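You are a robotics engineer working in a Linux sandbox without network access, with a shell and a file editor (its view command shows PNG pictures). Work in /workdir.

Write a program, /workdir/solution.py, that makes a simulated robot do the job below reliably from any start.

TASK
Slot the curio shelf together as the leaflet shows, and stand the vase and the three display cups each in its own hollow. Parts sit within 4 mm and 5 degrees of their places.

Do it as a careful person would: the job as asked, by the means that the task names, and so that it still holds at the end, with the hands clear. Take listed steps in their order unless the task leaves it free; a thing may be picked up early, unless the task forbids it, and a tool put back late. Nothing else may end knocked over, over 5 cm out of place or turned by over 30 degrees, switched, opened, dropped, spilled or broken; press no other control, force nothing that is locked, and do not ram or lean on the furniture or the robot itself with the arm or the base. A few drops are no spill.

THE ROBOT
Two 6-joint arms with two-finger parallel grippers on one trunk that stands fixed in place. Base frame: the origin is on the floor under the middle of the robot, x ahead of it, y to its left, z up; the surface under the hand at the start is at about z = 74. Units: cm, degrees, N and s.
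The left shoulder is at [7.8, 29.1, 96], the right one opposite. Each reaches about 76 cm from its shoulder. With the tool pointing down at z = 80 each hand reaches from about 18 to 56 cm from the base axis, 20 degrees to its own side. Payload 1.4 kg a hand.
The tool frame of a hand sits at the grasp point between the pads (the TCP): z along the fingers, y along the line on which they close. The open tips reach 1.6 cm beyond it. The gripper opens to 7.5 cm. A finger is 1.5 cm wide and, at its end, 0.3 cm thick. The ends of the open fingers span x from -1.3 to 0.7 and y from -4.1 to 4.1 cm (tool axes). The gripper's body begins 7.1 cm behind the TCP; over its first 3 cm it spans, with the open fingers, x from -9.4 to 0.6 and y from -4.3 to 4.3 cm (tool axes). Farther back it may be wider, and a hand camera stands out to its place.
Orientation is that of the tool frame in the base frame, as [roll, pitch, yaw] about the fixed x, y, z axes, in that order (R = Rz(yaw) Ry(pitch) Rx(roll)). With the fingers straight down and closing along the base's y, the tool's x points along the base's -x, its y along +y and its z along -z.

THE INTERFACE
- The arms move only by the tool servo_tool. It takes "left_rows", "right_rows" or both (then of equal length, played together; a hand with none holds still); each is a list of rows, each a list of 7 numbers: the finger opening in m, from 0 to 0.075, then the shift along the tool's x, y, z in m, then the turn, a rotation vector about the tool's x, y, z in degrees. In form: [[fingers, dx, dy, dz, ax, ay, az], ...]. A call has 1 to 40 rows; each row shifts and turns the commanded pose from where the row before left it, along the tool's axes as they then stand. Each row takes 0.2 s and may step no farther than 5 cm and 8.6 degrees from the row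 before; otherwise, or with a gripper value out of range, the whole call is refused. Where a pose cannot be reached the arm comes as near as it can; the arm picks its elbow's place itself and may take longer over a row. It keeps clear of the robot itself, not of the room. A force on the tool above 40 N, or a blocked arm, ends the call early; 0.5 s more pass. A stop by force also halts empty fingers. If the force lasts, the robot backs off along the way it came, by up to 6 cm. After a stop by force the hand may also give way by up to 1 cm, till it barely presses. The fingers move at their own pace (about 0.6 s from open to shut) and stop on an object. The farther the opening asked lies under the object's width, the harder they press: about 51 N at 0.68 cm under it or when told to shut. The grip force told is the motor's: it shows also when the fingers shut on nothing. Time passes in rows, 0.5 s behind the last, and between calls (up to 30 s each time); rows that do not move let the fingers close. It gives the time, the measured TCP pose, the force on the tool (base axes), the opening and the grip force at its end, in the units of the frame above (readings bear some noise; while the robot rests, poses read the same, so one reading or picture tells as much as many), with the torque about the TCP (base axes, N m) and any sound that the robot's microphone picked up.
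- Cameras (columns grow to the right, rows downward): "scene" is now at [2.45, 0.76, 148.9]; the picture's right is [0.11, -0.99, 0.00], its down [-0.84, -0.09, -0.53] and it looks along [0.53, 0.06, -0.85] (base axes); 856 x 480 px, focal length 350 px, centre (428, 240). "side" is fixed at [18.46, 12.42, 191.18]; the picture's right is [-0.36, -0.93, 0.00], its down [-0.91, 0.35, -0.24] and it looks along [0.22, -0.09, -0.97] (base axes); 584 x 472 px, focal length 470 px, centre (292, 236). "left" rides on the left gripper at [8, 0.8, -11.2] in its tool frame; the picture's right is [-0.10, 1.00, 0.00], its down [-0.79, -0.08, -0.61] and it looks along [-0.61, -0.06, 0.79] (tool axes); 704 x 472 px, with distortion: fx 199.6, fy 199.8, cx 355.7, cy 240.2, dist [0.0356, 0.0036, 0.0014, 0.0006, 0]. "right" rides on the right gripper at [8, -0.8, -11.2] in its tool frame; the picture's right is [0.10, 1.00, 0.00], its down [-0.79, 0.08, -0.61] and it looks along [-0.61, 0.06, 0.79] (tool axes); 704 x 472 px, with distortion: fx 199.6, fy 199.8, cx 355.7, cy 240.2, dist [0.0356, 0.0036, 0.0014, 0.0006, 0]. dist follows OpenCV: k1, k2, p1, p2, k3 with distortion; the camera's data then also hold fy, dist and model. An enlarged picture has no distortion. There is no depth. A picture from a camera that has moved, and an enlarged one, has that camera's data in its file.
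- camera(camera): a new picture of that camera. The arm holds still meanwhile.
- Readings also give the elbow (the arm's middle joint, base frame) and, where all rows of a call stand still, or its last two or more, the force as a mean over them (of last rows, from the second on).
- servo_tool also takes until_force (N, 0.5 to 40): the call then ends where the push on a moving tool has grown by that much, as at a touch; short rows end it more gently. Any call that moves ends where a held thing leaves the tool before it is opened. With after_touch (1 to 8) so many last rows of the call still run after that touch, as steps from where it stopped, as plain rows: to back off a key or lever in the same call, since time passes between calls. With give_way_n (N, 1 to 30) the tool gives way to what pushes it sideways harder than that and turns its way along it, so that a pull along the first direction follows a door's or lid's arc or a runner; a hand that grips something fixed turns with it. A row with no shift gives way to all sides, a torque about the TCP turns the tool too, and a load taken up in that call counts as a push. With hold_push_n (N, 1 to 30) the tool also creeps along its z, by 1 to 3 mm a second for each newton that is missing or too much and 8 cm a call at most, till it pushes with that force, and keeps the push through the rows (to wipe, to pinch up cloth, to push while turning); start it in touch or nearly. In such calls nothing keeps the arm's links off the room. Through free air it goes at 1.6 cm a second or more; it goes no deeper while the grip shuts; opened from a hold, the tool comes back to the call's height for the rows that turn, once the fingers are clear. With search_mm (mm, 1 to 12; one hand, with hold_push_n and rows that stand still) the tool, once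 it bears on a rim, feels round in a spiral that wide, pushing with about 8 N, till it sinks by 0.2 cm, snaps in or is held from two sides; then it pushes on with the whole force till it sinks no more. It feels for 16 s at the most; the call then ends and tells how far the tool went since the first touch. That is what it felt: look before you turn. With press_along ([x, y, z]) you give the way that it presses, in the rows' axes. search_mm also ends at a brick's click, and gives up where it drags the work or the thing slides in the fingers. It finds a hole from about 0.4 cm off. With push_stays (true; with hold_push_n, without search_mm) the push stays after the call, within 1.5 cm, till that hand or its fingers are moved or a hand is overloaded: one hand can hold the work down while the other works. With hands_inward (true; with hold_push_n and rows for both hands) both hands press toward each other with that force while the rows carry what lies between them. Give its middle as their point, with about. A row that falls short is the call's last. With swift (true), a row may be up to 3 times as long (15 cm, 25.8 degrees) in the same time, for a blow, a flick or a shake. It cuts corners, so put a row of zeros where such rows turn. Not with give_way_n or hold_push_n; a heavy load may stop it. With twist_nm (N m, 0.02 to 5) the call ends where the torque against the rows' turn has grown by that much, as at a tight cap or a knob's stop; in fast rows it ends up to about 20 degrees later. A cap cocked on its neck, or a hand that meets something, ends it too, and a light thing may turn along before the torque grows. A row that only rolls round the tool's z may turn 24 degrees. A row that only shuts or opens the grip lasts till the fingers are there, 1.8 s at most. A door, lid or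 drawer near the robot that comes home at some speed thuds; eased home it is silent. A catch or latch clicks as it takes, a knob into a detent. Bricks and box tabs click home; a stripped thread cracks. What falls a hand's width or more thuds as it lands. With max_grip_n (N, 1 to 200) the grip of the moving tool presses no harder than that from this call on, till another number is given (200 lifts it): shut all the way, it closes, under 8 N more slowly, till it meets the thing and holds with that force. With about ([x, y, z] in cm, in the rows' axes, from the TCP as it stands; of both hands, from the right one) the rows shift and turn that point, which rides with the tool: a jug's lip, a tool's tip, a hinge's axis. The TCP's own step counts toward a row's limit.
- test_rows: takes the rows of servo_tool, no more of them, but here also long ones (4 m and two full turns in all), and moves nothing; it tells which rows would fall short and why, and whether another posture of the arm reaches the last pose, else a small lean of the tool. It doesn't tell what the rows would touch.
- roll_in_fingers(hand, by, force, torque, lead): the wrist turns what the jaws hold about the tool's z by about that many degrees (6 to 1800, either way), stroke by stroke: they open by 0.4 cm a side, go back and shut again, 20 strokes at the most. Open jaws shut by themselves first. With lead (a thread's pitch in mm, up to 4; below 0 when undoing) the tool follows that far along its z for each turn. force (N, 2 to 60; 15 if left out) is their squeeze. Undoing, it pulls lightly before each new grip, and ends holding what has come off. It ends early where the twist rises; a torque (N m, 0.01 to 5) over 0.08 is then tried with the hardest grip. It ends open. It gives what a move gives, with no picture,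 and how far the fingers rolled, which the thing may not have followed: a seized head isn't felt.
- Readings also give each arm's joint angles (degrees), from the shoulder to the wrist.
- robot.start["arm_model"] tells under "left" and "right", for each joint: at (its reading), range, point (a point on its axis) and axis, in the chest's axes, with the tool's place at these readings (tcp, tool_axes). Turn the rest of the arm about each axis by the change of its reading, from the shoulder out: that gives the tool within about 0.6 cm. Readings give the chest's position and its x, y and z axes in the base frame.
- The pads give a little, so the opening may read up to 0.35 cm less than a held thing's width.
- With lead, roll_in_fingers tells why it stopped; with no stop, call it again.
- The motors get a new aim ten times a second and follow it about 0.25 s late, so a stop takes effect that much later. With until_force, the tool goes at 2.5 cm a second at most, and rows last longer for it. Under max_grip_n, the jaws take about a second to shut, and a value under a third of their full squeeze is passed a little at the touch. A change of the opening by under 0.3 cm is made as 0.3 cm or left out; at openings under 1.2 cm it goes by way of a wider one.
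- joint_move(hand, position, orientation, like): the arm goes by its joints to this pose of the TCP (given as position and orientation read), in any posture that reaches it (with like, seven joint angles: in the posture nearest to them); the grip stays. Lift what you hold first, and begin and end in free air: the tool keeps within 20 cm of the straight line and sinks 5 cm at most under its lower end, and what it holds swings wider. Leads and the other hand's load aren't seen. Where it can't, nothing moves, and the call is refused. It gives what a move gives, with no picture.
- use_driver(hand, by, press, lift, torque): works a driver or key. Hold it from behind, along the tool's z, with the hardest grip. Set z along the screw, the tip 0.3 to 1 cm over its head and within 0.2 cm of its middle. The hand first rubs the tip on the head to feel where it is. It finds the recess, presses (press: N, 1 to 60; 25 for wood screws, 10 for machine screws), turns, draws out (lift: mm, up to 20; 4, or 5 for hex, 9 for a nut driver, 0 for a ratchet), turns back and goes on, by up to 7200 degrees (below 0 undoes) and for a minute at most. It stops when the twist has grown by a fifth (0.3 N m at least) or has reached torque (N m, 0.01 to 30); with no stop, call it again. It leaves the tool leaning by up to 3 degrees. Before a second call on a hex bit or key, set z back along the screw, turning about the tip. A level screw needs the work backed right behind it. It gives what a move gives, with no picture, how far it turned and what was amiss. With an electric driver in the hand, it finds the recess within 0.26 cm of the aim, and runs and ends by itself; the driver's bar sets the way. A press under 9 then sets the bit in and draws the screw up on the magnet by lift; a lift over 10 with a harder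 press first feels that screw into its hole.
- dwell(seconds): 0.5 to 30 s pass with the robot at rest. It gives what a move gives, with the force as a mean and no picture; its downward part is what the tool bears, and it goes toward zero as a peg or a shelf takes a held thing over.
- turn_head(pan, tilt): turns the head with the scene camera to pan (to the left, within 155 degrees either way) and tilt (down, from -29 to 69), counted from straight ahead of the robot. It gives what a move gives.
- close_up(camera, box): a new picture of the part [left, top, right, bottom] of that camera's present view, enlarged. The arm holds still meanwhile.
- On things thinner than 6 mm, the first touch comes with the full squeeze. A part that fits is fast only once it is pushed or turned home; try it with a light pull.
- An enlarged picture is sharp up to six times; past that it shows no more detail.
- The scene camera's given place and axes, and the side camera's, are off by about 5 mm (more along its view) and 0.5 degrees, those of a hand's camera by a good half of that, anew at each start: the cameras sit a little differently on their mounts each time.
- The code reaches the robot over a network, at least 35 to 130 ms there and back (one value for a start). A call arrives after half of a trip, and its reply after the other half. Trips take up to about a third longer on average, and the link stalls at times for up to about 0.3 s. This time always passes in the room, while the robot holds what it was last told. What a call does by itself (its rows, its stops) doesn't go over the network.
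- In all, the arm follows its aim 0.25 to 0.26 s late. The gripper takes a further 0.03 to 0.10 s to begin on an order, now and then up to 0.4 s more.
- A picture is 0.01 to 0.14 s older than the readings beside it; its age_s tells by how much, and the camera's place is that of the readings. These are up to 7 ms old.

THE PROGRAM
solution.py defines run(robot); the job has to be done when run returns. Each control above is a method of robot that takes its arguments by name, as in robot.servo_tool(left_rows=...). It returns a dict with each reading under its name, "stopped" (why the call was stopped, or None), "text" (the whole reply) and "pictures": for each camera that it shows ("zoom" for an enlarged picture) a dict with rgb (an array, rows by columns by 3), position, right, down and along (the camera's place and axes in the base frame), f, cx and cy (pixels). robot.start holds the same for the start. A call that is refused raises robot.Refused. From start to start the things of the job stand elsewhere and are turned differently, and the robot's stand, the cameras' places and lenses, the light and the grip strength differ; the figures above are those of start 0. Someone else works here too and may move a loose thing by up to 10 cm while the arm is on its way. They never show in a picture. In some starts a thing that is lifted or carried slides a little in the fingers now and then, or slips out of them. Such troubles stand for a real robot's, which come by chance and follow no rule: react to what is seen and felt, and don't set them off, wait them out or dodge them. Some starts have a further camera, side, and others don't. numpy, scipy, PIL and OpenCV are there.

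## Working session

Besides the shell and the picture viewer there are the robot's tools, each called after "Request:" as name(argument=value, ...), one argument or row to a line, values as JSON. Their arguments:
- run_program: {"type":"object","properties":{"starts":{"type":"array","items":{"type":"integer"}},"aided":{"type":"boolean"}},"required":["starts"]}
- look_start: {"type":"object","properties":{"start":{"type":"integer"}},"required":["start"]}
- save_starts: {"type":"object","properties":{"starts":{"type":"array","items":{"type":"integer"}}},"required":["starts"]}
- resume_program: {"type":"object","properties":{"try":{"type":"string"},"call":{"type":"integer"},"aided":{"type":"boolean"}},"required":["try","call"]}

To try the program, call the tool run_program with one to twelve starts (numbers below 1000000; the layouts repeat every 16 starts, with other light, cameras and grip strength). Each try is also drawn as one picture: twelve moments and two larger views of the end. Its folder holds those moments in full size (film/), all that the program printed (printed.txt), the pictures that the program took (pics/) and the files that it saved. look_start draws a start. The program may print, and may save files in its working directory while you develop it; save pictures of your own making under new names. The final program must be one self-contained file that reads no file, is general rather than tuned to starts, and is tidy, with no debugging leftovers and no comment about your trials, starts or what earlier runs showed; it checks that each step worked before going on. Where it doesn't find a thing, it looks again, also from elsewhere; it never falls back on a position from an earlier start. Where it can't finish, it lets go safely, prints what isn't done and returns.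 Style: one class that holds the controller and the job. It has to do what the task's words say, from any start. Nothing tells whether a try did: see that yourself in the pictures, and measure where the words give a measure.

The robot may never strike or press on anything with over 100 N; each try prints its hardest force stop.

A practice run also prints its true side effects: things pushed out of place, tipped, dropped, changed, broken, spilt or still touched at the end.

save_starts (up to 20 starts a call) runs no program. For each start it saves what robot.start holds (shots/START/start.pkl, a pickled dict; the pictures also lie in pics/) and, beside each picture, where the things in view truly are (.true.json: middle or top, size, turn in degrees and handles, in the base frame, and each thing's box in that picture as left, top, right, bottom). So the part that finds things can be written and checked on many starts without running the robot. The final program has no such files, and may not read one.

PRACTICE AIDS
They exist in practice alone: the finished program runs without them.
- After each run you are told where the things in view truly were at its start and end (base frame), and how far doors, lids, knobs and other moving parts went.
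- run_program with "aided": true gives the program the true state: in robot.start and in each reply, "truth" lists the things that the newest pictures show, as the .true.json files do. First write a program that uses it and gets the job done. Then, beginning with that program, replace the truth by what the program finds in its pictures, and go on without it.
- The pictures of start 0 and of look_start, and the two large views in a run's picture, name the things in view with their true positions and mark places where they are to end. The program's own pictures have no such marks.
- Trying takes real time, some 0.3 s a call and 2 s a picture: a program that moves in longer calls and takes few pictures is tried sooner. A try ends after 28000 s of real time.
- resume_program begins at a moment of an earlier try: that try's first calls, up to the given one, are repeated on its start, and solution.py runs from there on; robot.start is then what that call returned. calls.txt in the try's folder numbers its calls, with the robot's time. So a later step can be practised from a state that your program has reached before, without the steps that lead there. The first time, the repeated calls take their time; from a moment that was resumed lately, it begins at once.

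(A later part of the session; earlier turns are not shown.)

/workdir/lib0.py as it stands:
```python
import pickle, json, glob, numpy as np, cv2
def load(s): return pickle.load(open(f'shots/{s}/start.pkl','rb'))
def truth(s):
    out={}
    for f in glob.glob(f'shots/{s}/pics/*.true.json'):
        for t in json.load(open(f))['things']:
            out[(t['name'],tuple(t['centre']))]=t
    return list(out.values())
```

View /workdir/v/m0.png

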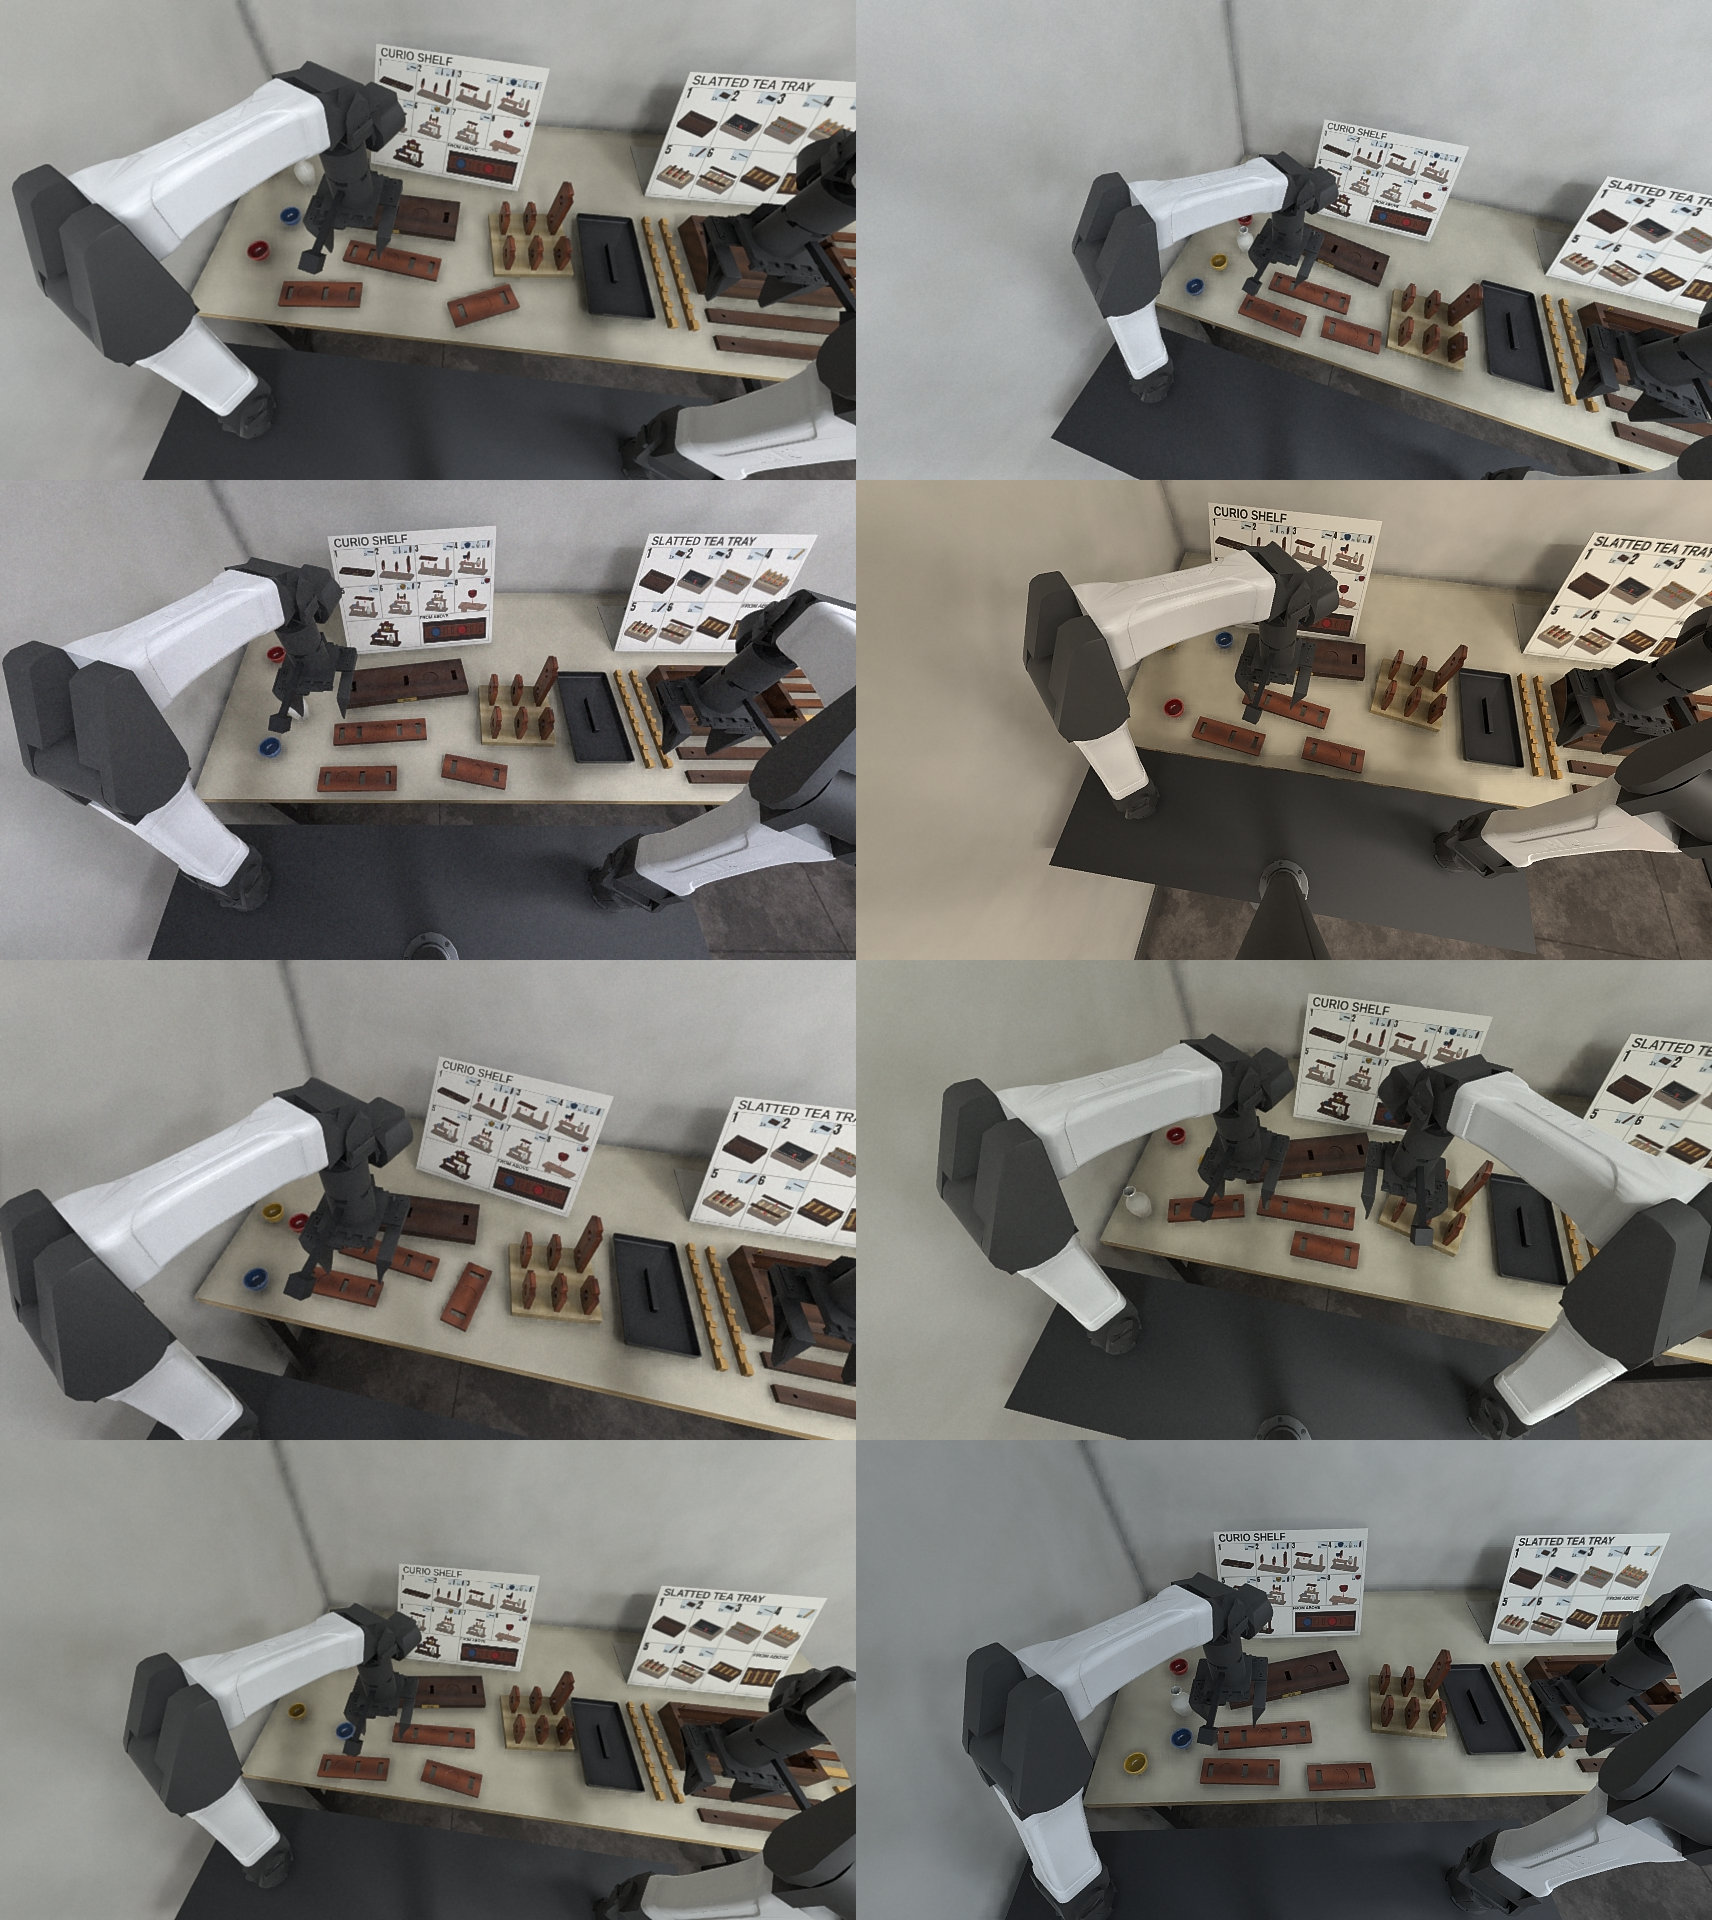

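View /workdir/v/m1.png

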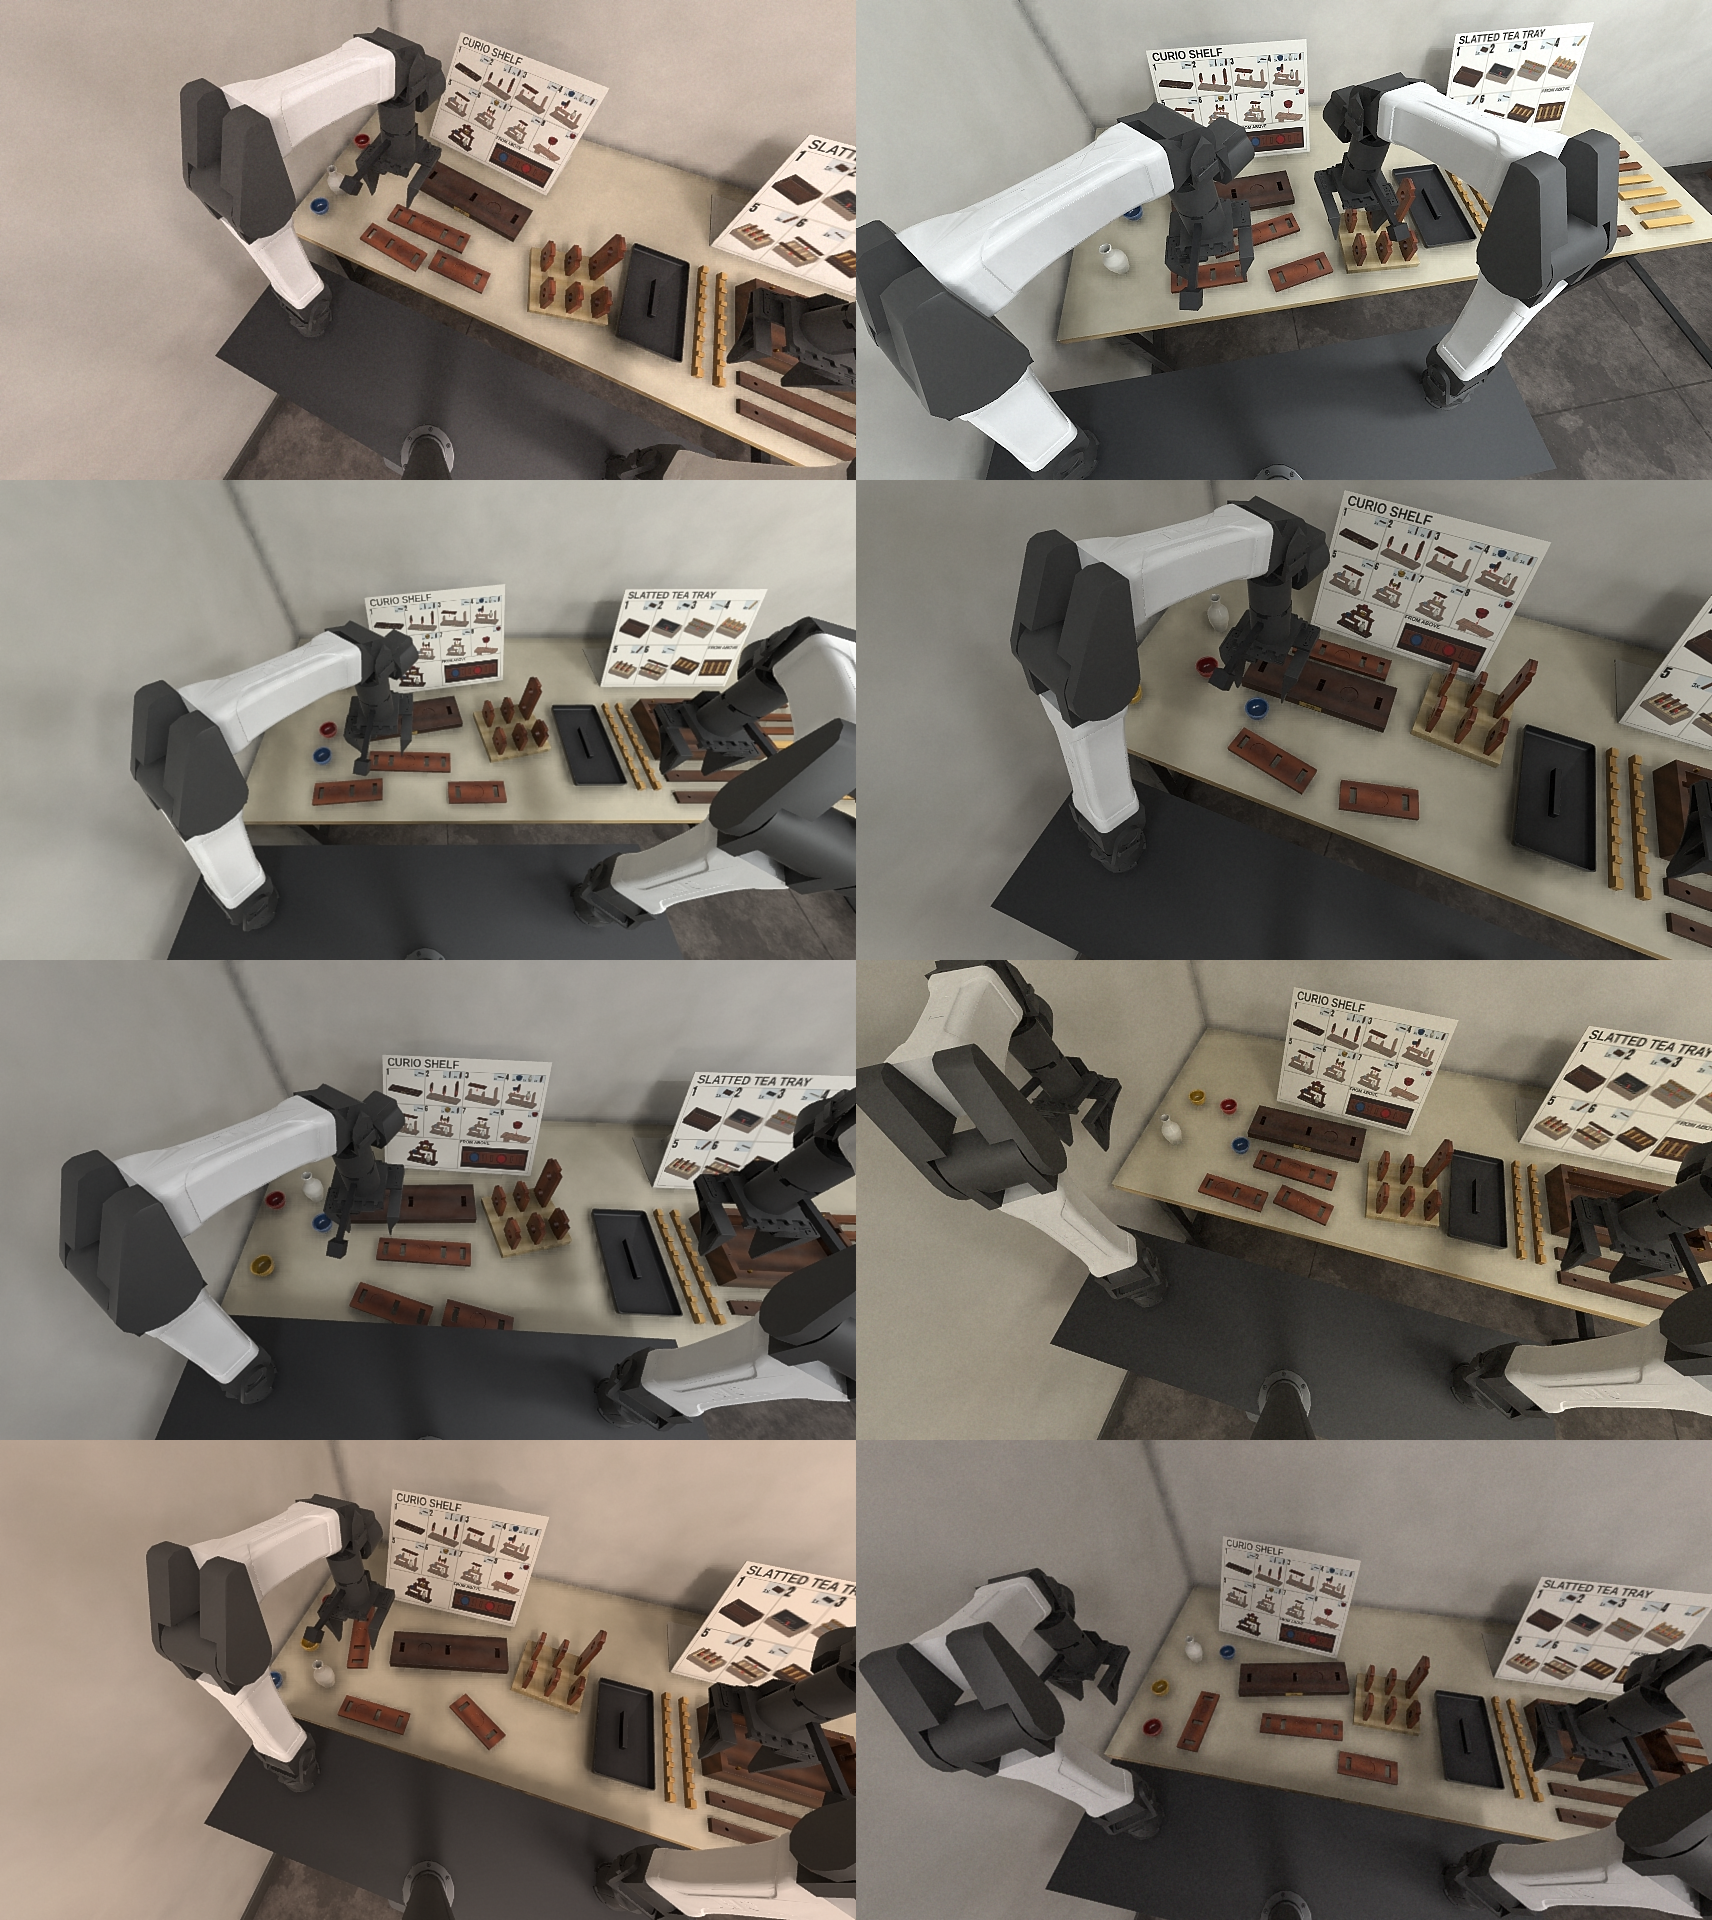

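```bash
cd /workdir; cat > solution.py <<'E'
import pickle
def run(robot):
    boxes=[[410,20,610,180],[425,40,525,100],[510,50,610,110],[420,75,520,135],[495,90,595,150],[415,110,500,160],[475,120,575,180],
      [385,130,520,210],[335,185,490,270],[500,170,600,270],[290,120,400,200]]
    for b in boxes:
        r=robot.close_up(camera='scene',box=b)
        p=r['pictures']
        print(b,{k:(v['rgb'].shape,v['f'],v['cx'],v['cy'],v['along']) for k,v in p.items()})
    print(r['text'])
    print({k:v for k,v in r.items() if k not in('pictures','text')})
E
```

```text
(no output)
```

Request:
run_program(
  starts=[13],
  aided=true,
)

```text
start 13: the program ran to its end; ended at 1 s after 11 calls; force stops 0; side effects: none; picture: runs/002_start13/film.png
truly, at the start (base frame, cm): shelf plinth middle [59.8, 11.2, 75.3], turned -91.0 degrees; short upright middle [42.1, -12.1, 79.0], turned -84.0 degrees; short upright middle [42.7, -18.1, 79.0], turned -84.0 degrees; short upright middle [43.4, -24.0, 79.0], turned -84.0 degrees; short upright middle [51.6, -11.1, 79.0], turned -84.0 degrees; short upright middle [52.3, -17.1, 79.0], turned -84.0 degrees; tall upright middle [52.9, -23.0, 82.6], turned -84.0 degrees; medium shelf board middle [35.8, 25.6, 74.6], turned -94.0 degrees; display cup middle [49.8, 28.2, 75.5], turned -87.0 degrees; long shelf board middle [47.1, 11.4, 74.6], turned -94.0 degrees; display cup middle [63.9, 47.4, 75.5], turned 11.0 degrees; short shelf board middle [37.3, 6.6, 74.6], turned -100.0 degrees; display cup middle [62.9, 36.6, 75.5], turned -169.0 degrees; bud vase middle [48.1, 48.1, 78.8], turned -41.0 degrees; notched bearer middle [51.5, -47.2, 75.0], turned 0.0 degrees; notched bearer middle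 [51.5, -51.5, 75.0], turned 0.0 degrees
truly, at the end (base frame, cm): shelf plinth middle [59.8, 11.2, 75.3], turned -91.0 degrees; short upright middle [42.1, -12.1, 79.0], turned -84.0 degrees; short upright middle [42.7, -18.1, 79.0], turned -84.0 degrees; short upright middle [43.4, -24.0, 79.0], turned -84.0 degrees; short upright middle [51.6, -11.1, 79.0], turned -84.0 degrees; short upright middle [52.3, -17.1, 79.0], turned -84.0 degrees; tall upright middle [52.9, -23.0, 82.6], turned -84.0 degrees; medium shelf board middle [35.8, 25.6, 74.6], turned -94.0 degrees; display cup middle [49.8, 28.2, 75.5], turned -87.0 degrees; long shelf board middle [47.1, 11.4, 74.6], turned -94.0 degrees; display cup middle [63.9, 47.4, 75.5], turned 11.0 degrees; short shelf board middle [37.3, 6.6, 74.6], turned -100.0 degrees; display cup middle [62.9, 36.6, 75.5], turned -169.0 degrees; bud vase middle [48.1, 48.1, 78.8], turned -41.0 degrees; notched bearer middle [51.5, -47.2, 75.0], turned 0.0 degrees; notched bearer middle [51.5, -51.5, 75.0], turned 0.0 degrees
00, 270] {'zoom': ((480, 856, 3), 1489.3, -157.6, 336.0, array([ 0.442 ,  0.1231, -0.8885]))}
[290, 120, 400, 200] {'zoom': ((480, 856, 3), 1861.6, 926.0, 720.0, array([ 0.442 ,  0.1231, -0.8885]))}
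6.00 times; it has an f, cx and cy of its own
{'stopped': None, '6.00 times; it has an f, cx and cy of its own': '', 'truth': [{'name': 'shelf plinth', 'centre': [59.8, 11.2, 75.3], 'size': [33.0, 11.0, 2.6], 'yaw': -91.0, 'tilt': 0, 'foot_top_z': [74.0, 76.6]}, {'name': 'short upright', 'centre': [42.1, -12.1, 79.0], 'size': [1.2, 5.8, 8.8], 'yaw': -84.0, 'tilt': 0, 'foot_top_z': [74.6, 83.4]}, {'name': 'short upright', 'centre': [42.7, -18.1, 79.0], 'size': [1.2, 5.8, 8.8], 'yaw': -84.0, 'tilt': 0, 'foot_top_z': [74.6, 83.4]}, {'name': 'short upright', 'centre': [43.4, -24.0, 79.0], 'size': [1.2, 5.8, 8.8], 'yaw': -84.0, 'tilt': 0, 'foot_top_z': [74.6, 83.4]}, {'name': 'short upright', 'centre': [51.6, -11.1, 79.0], 'size': [1.2, 5.8, 8.8], 'yaw': -84.0, 'tilt': 0, 'foot_top_z': [74.6, 83.4]}, {'name': 'short upright', 'centre': [52.3, -17.1, 79.0], 'size': [1.2, 5.8, 8.8], 'yaw': -84.0, 'tilt': 0, 'foot_top_z': [74.6, 83.4]}, {'name': 'tall upright', 'centre': [52.9, -23.0, 82.6], 'size': [1.2, 5.8, 16.0], 'yaw': -84.0, 'tilt': 0, 'foot_top_z': [74.6, 90.6]}, {'name': 'medium shelf board', 'centre': [35.8, 25.6, 74.6], 'size': [18.0, 5.8, 1.2], 'yaw': -94.0, 'tilt': 0, 'foot_top_z': [74.0, 75.2]}, {'name': 'display cup', 'centre': [49.8, 28.2, 75.5], 'size': [5.1, 5.1, 2.9], 'yaw': -87.0, 'tilt': 0, 'foot_top_z': [74.0, 76.9]}, {'name': 'long shelf board', 'centre': [47.1, 11.4, 74.6], 'size': [23.0, 5.8, 1.2], 'yaw': -94.0, 'tilt': 0, 'foot_top_z': [74.0, 75.2]}, {'name': 'display cup', 'centre': [63.9, 47.4, 75.5], 'size': [5.1, 5.1, 2.9], 'yaw': 11.0, 'tilt': 0, 'foot_top_z': [74.0, 76.9]}, {'name': 'short shelf board', 'centre': [37.3, 6.6, 74.6], 'size': [15.0, 5.8, 1.2], 'yaw': -100.0, 'tilt': 0, 'foot_top_z': [74.0, 75.2]}, {'name': 'display cup', 'centre': [62.9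, 36.6, 75.5], 'size': [5.1, 5.1, 2.9], 'yaw': -169.0, 'tilt': 0, 'foot_top_z': [74.0, 76.9]}, {'name': 'bud vase', 'centre': [48.1, 48.1, 78.8], 'size': [5.0, 5.0, 9.6], 'yaw': -41.0, 'tilt': 0, 'foot_top_z': [74.0, 83.6]}, {'name': 'notched bearer', 'centre': [51.5, -47.2, 75.0], 'size': [28.6, 1.2, 2.0], 'yaw': 0.0, 'tilt': 0, 'foot_top_z': [74.0, 76.0]}, {'name': 'notched bearer', 'centre': [51.5, -51.5, 75.0], 'size': [28.6, 1.2, 2.0], 'yaw': 0.0, 'tilt': 0, 'foot_top_z': [74.0, 76.0]}]}
```

```bash
cd /workdir; ls runs/002_start13 runs/002_start13/pics; cat runs/002_start13/calls.txt
```

```text
runs/002_start13:
calls.txt
film
film.png
pics
printed.txt
solution.py

runs/002_start13/pics:
000_left.json
000_left.png
000_right.json
000_right.png
000_scene.json
000_scene.png
000_side.json
000_side.png
001_zoom.json
001_zoom.png
002_zoom.json
002_zoom.png
003_zoom.json
003_zoom.png
004_zoom.json
004_zoom.png
005_zoom.json
005_zoom.png
006_zoom.json
006_zoom.png
007_zoom.json
007_zoom.png
008_zoom.json
008_zoom.png
009_zoom.json
009_zoom.png
010_zoom.json
010_zoom.png
011_zoom.json
011_zoom.png
1 0.1 s close_up
2 0.2 s close_up
3 0.3 s close_up
4 0.4 s close_up
5 0.5 s close_up
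6 0.6 s close_up
7 0.7 s close_up
8 0.8 s close_up
9 0.9 s close_up
10 1.0 s close_up
11 1.1 s close_up
```

```bash
cd /workdir; python3 -c "
import cv2,numpy as np
p='runs/002_start13/pics/%03d_zoom.png'
ims=[cv2.imread(p%i) for i in (2,3,4,5,6,7)]
cv2.imwrite('v/a.png',np.vstack([np.hstack(ims[2*i:2*i+2]) for i in range(3)]))
ims=[cv2.imread(p%i) for i in (8,9,10,11)]
cv2.imwrite('v/b.png',np.vstack([np.hstack(ims[2*i:2*i+2]) for i in range(2)]))
"
```

```text
(no output)
```

View /workdir/v/a.png

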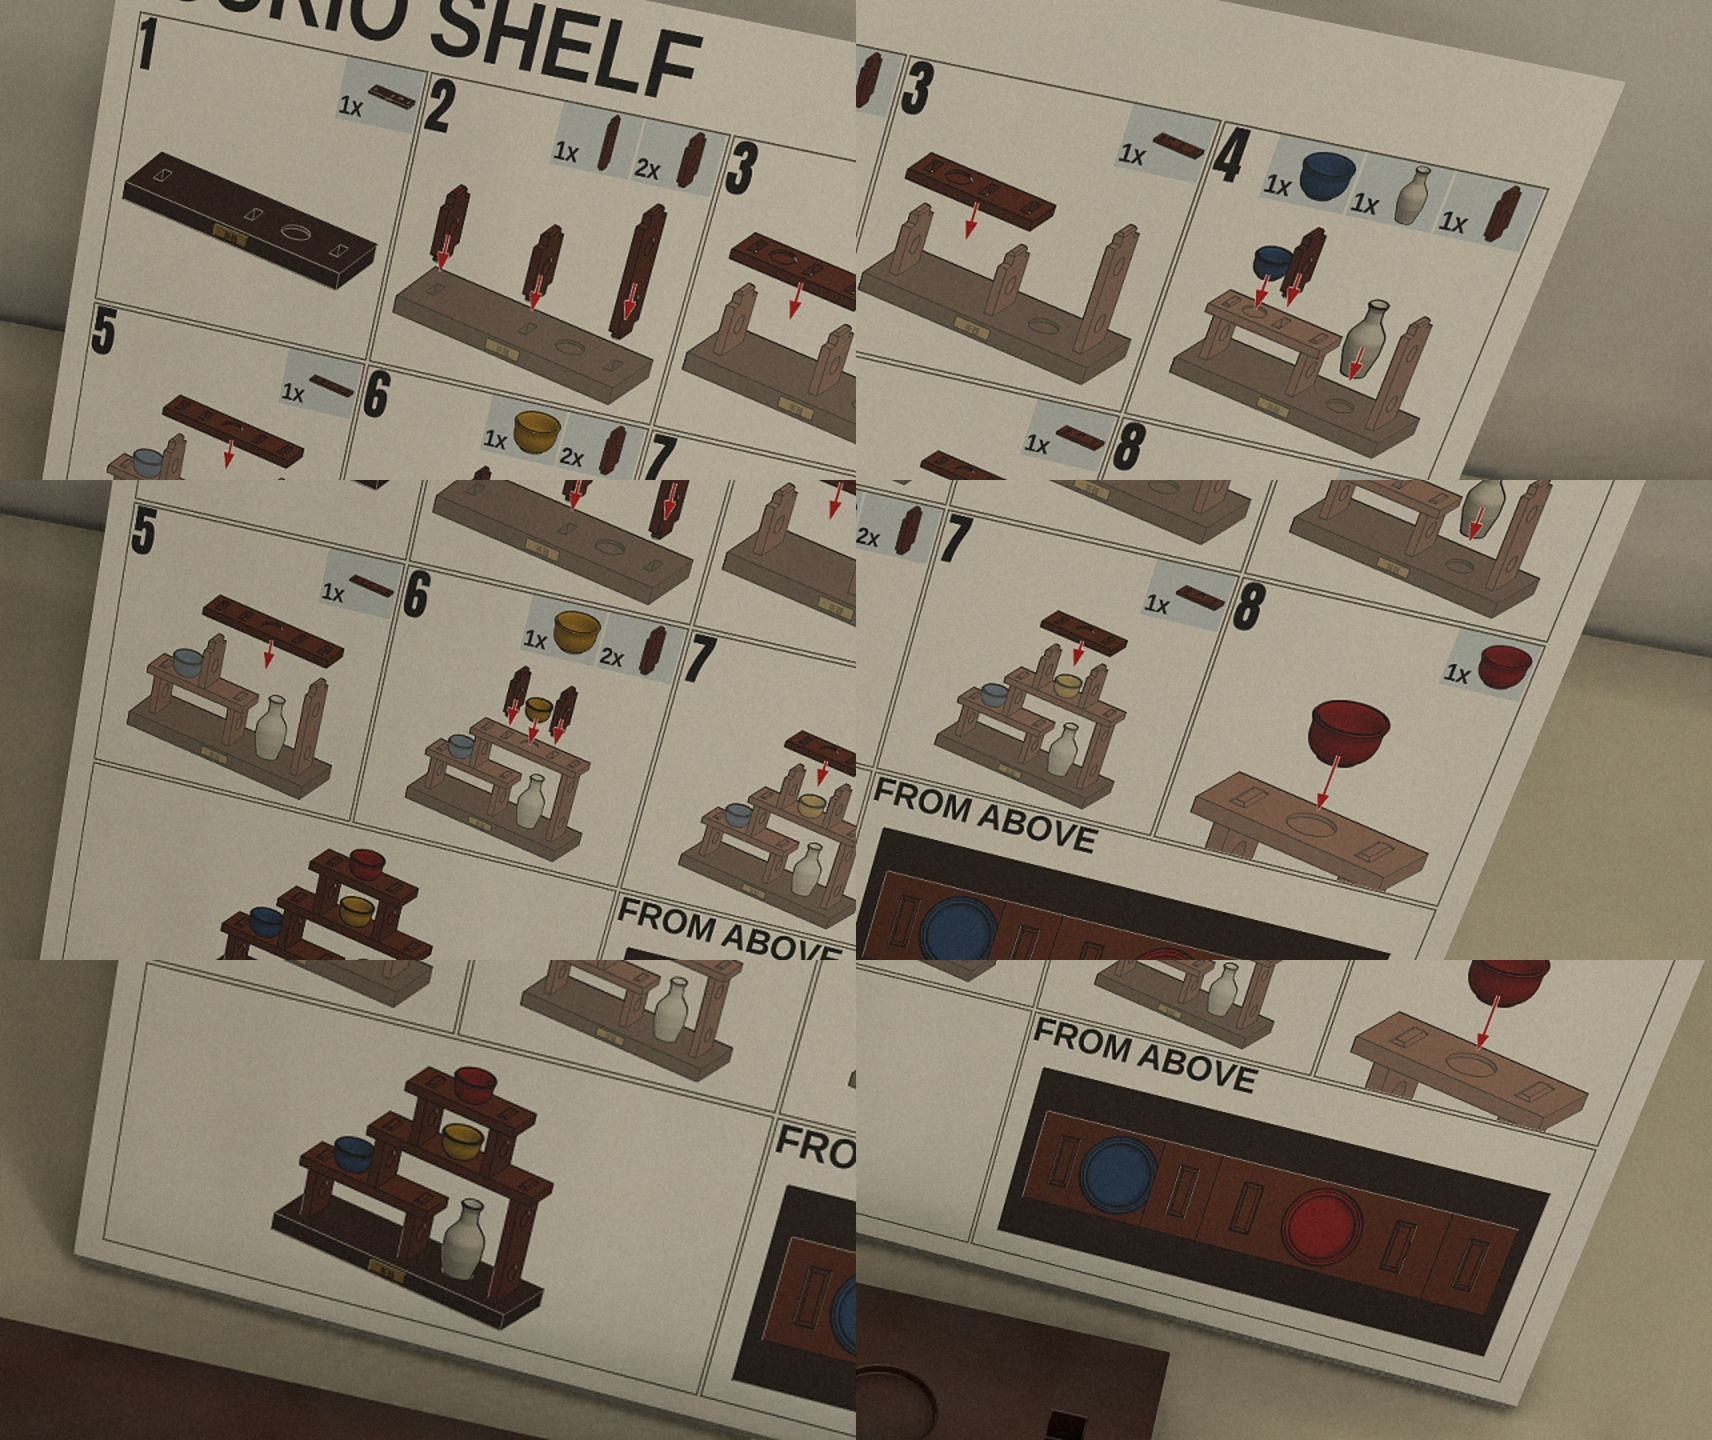

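View /workdir/v/b.png

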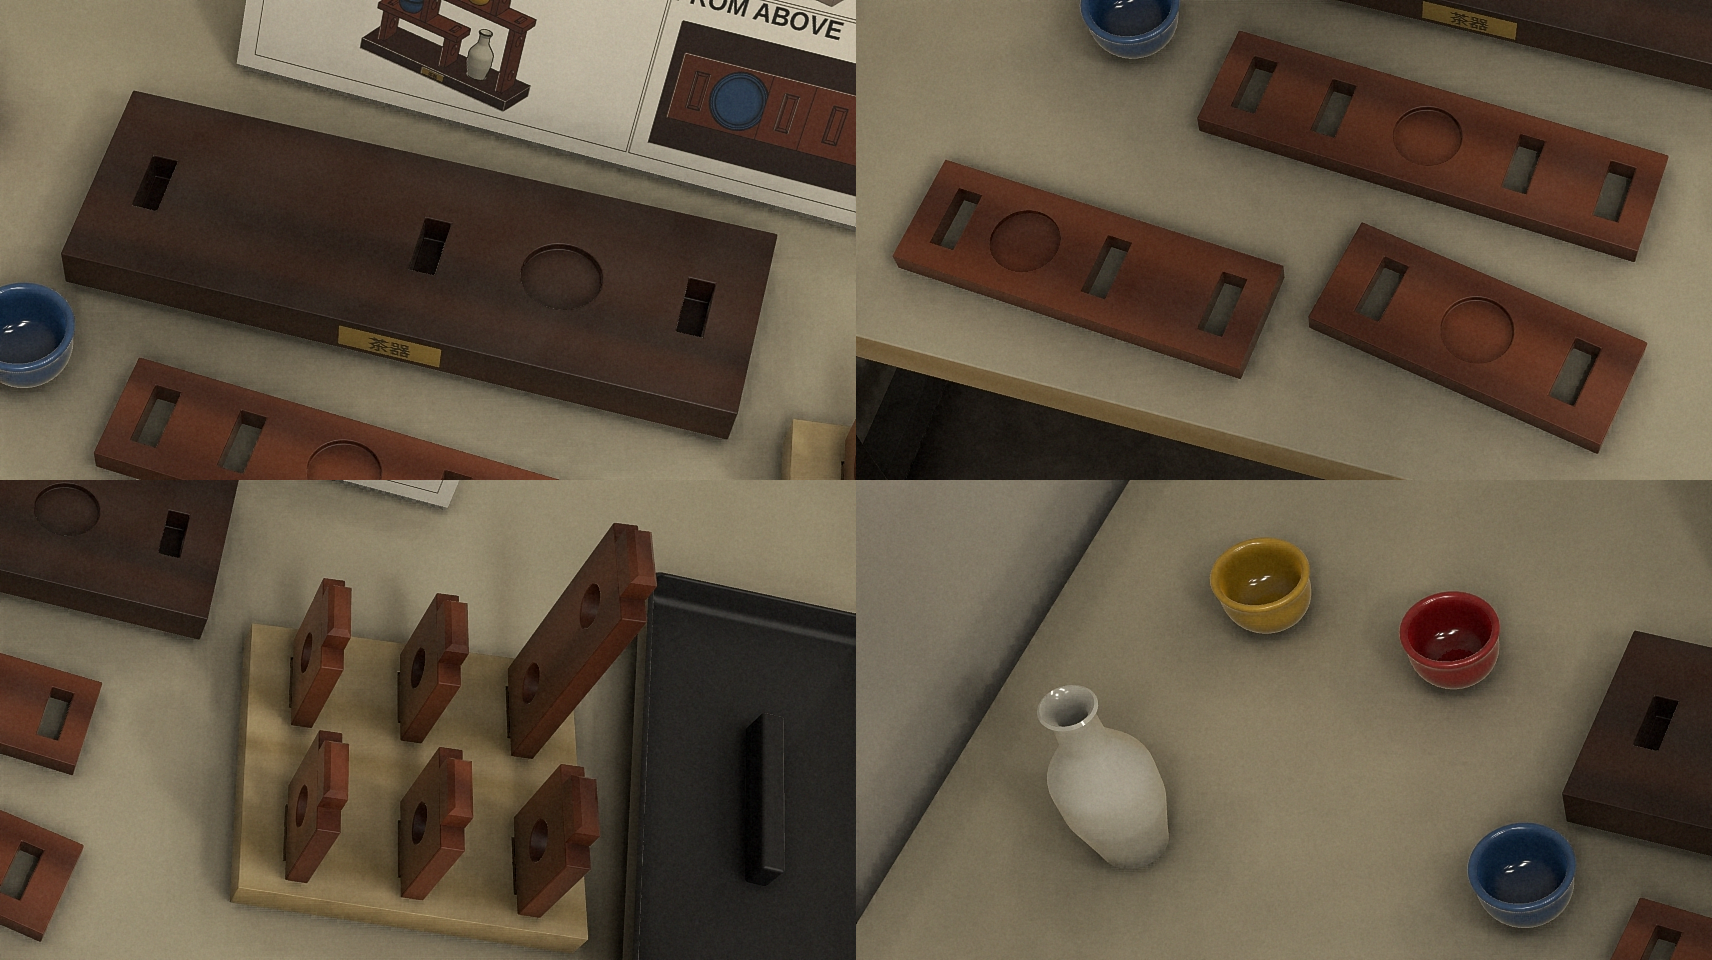

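```bash
cd /workdir; cat >> lib0.py <<'E'
def pic(path):
    d=json.load(open(path+'.json'))
    for k in ('position','right','down','along'): d[k]=np.array(d[k],float)
    d['rgb']=cv2.imread(path+'.png')[:,:,::-1].copy()
    return d
def proj(c,P):
    P=np.asarray(P,float)-c['position']
    z=P@c['along']; x=P@c['right']/z; y=P@c['down']/z
    if 'dist' in c:
        k1,k2,p1,p2,k3=c['dist']; r=x*x+y*y; s=1+k1*r+k2*r*r
        x,y=x*s+2*p1*x*y+p2*(r+2*x*x), y*s+p1*(r+2*y*y)+2*p2*x*y
    return np.stack([c['cx']+c['f']*x,c['cy']+c.get('fy',c['f'])*y],-1)
def ortho(c,o,ex,ey,w,h,s):
    u,v=np.meshgrid((np.arange(int(w*s))+.5)/s-w/2,(np.arange(int(h*s))+.5)/s-h/2)
    P=np.asarray(o)+u[...,None]*np.asarray(ex)+v[...,None]*np.asarray(ey)
    q=proj(c,P).astype(np.float32)-0.5
    return cv2.remap(c['rgb'],q[...,0],q[...,1],cv2.INTER_CUBIC)
def grid(im,w,h,s):
    im=im.copy()
    for x in range(-int(w/2),int(w/2)+1):
        u=int((x+w/2)*s); cv2.line(im,(u,0),(u,8),(0,255,255),1); cv2.putText(im,str(x),(u-6,20),0,0.35,(0,255,255))
    for y in range(-int(h/2),int(h/2)+1):
        u=int((y+h/2)*s); cv2.line(im,(0,u),(8,u),(0,255,255),1); cv2.putText(im,str(y),(10,u+4),0,0.35,(0,255,255))
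    return im
def gam(im,g=0.6): return (255*(im/255.)**g).astype(np.uint8)
E
python3 -c "
from lib0 import *
p='runs/002_start13/pics/%03d_zoom'
out=[]
for i,o,yaw,h in ((8,[59.8,11.2,76.6],-91,14),(9,[47.1,11.4,75.2],-94,9),(9,[35.8,25.6,75.2],-94,9),(9,[37.3,6.6,75.2],-100,9)):
    a=np.radians(yaw)
    out.append(grid(gam(ortho(pic(p%i),o,[np.cos(a),np.sin(a),0],[np.sin(a),-np.cos(a),0],36,h,40)),36,h,40))
cv2.imwrite('v/a.png',np.vstack(out)[:,:,::-1])
"
```

```text
(no output)
```

View /workdir/v/a.png

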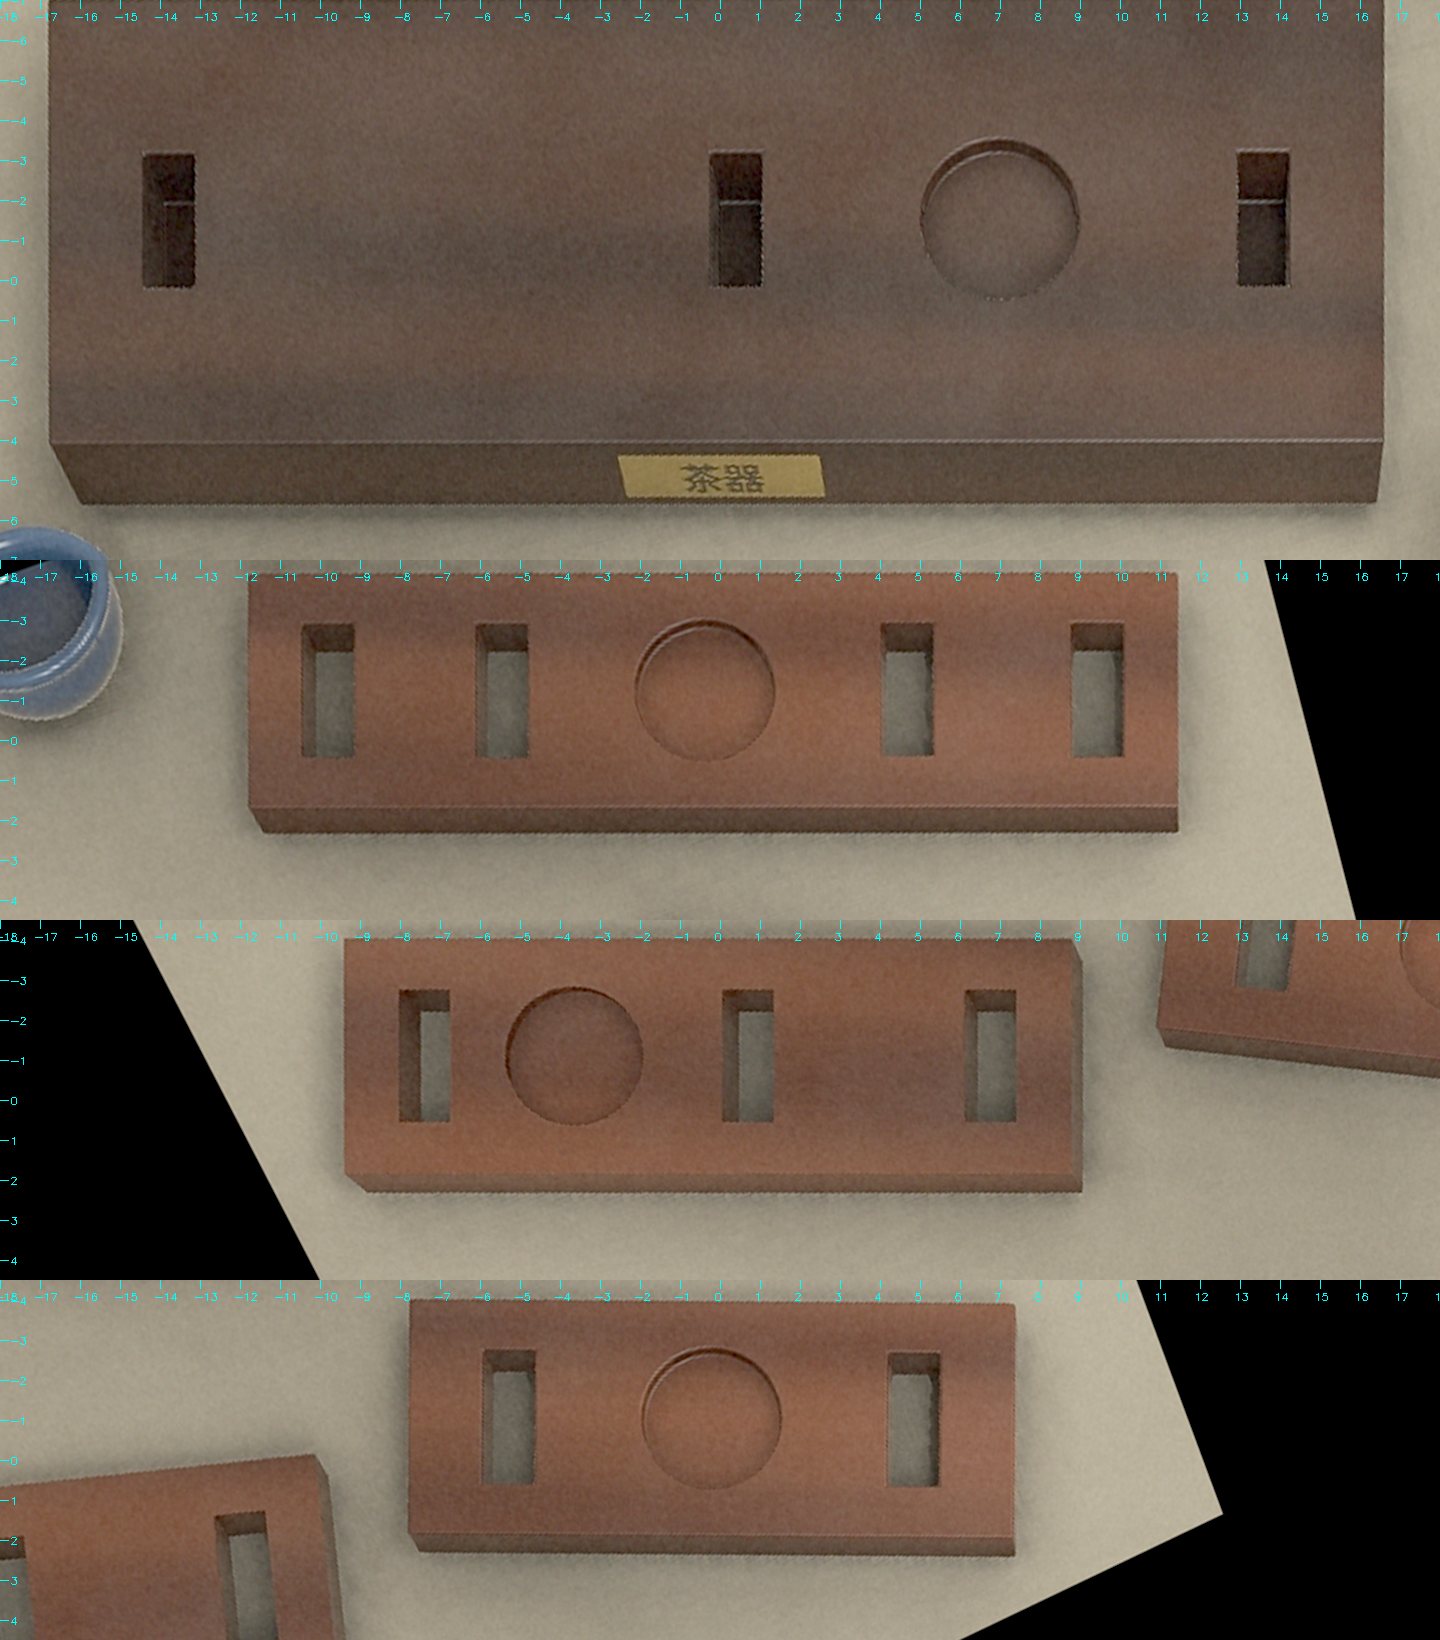

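```bash
cd /workdir
cat > kin.py <<'E'
import numpy as np
from scipy.spatial.transform import Rotation as Rot
def rpy(o): return Rot.from_euler('xyz',o,degrees=True).as_matrix()
def rv(v): return Rot.from_rotvec(np.asarray(v,float),degrees=True).as_matrix()
def logR(R): return Rot.from_matrix(R).as_rotvec(degrees=True)
def Rz(a): return rv([0,0,a])
def Ry(a): return rv([0,a,0])
def Rx(a): return rv([a,0,0])
def T(R=np.eye(3),p=(0,0,0)):
    M=np.eye(4); M[:3,:3]=R; M[:3,3]=p; return M
inv=np.linalg.inv
DOWN=np.diag([-1.,1,-1])
LO=np.array([-148,-88,2,-88,2,-118.]); HI=np.array([173,118,175,88,178,118.])
def ik(side,M):
    s=1 if side=='left' else -1
    x,z=M[:3,0],M[:3,2]
    W=M[:3,3]-4.32*x-16.68*z-np.array([6,30*s,96.])
    az=np.arctan2(W[1],W[0]); e=np.array([np.cos(az),np.sin(az),0]); n=np.array([-e[1],e[0],0])
    pitch=np.arctan2(z@e,z[2])%(2*np.pi)
    side_ang=np.arcsin(np.clip(z@n,-1,1))
    a=np.sin(pitch)*e+np.array([0,0,np.cos(pitch)]); u=np.cross(a,n)
    r=W@e-2-7.4*np.sin(pitch); h=W[2]-7.4*np.cos(pitch)
    d=np.hypot(r,h); L1,L2=26.4,25.22
    c=np.clip((d*d-L1*L1-L2*L2)/(2*L1*L2),-1,1); b=np.arccos(c)
    q2=np.arctan2(r,h)-np.arctan2(L2*np.sin(b),L1+L2*np.cos(b))
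    q3=b+np.radians(13.76); q4=pitch-q2-q3
    q6=np.arctan2(np.cross(-u,x)@z,-u@x)
    q=np.degrees([-s*az,q2,q3,q4,np.pi/2+s*side_ang,-s*q6])
    return q,L1+L2-d
E
python3 -c "
from lib0 import *; from kin import *
for s in (0,3,9,13):
    d=load(s)
    for h in ('left','right'):
        q,m=ik(h,T(rpy(d[h+'_orientation']),d[h+'_position']))
        print(h,np.round(q,1),d[h+'_joint angles'],round(m,1))
"
```

```text
left [26.8  8.  89.6 82.1 90.5 26.3] [26.7, 8.2, 0.0, 89.5, 82.0, 90.5, 26.2] 10.9
right [-25.1   6.1  96.4  77.8  90.4 -24.6] [-25.0, 6.2, 0.0, 96.3, 77.7, 90.5, -24.6] 12.8
left [43.2 14.4 91.3 73.7 89.3 42.5] [43.2, 14.6, 0.0, 91.2, 73.7, 89.3, 42.5] 11.4
right [-37.1   5.2  94.4  80.5  90.5 -36.7] [-37.0, 5.4, 0.0, 94.4, 80.4, 90.5, -36.5] 12.3
left [45.  18.3 79.3 81.9 89.4 44.5] [44.9, 18.4, 0.0, 79.3, 81.8, 89.5, 44.5] 8.2
right [16.1 13.1 93.2 73.7 89.7 15.8] [16.1, 13.2, 0.0, 93.2, 73.5, 89.7, 15.7] 11.9
left [-36.9   5.5  89.2  85.4  90.3 -36.3] [-36.8, 5.6, 0.0, 89.3, 85.3, 90.3, -36.3] 10.8
right [-29.8   6.3 101.8  72.3  90.4 -29.3] [-29.7, 6.4, 0.0, 101.8, 72.2, 90.4, -29.3] 14.5
```

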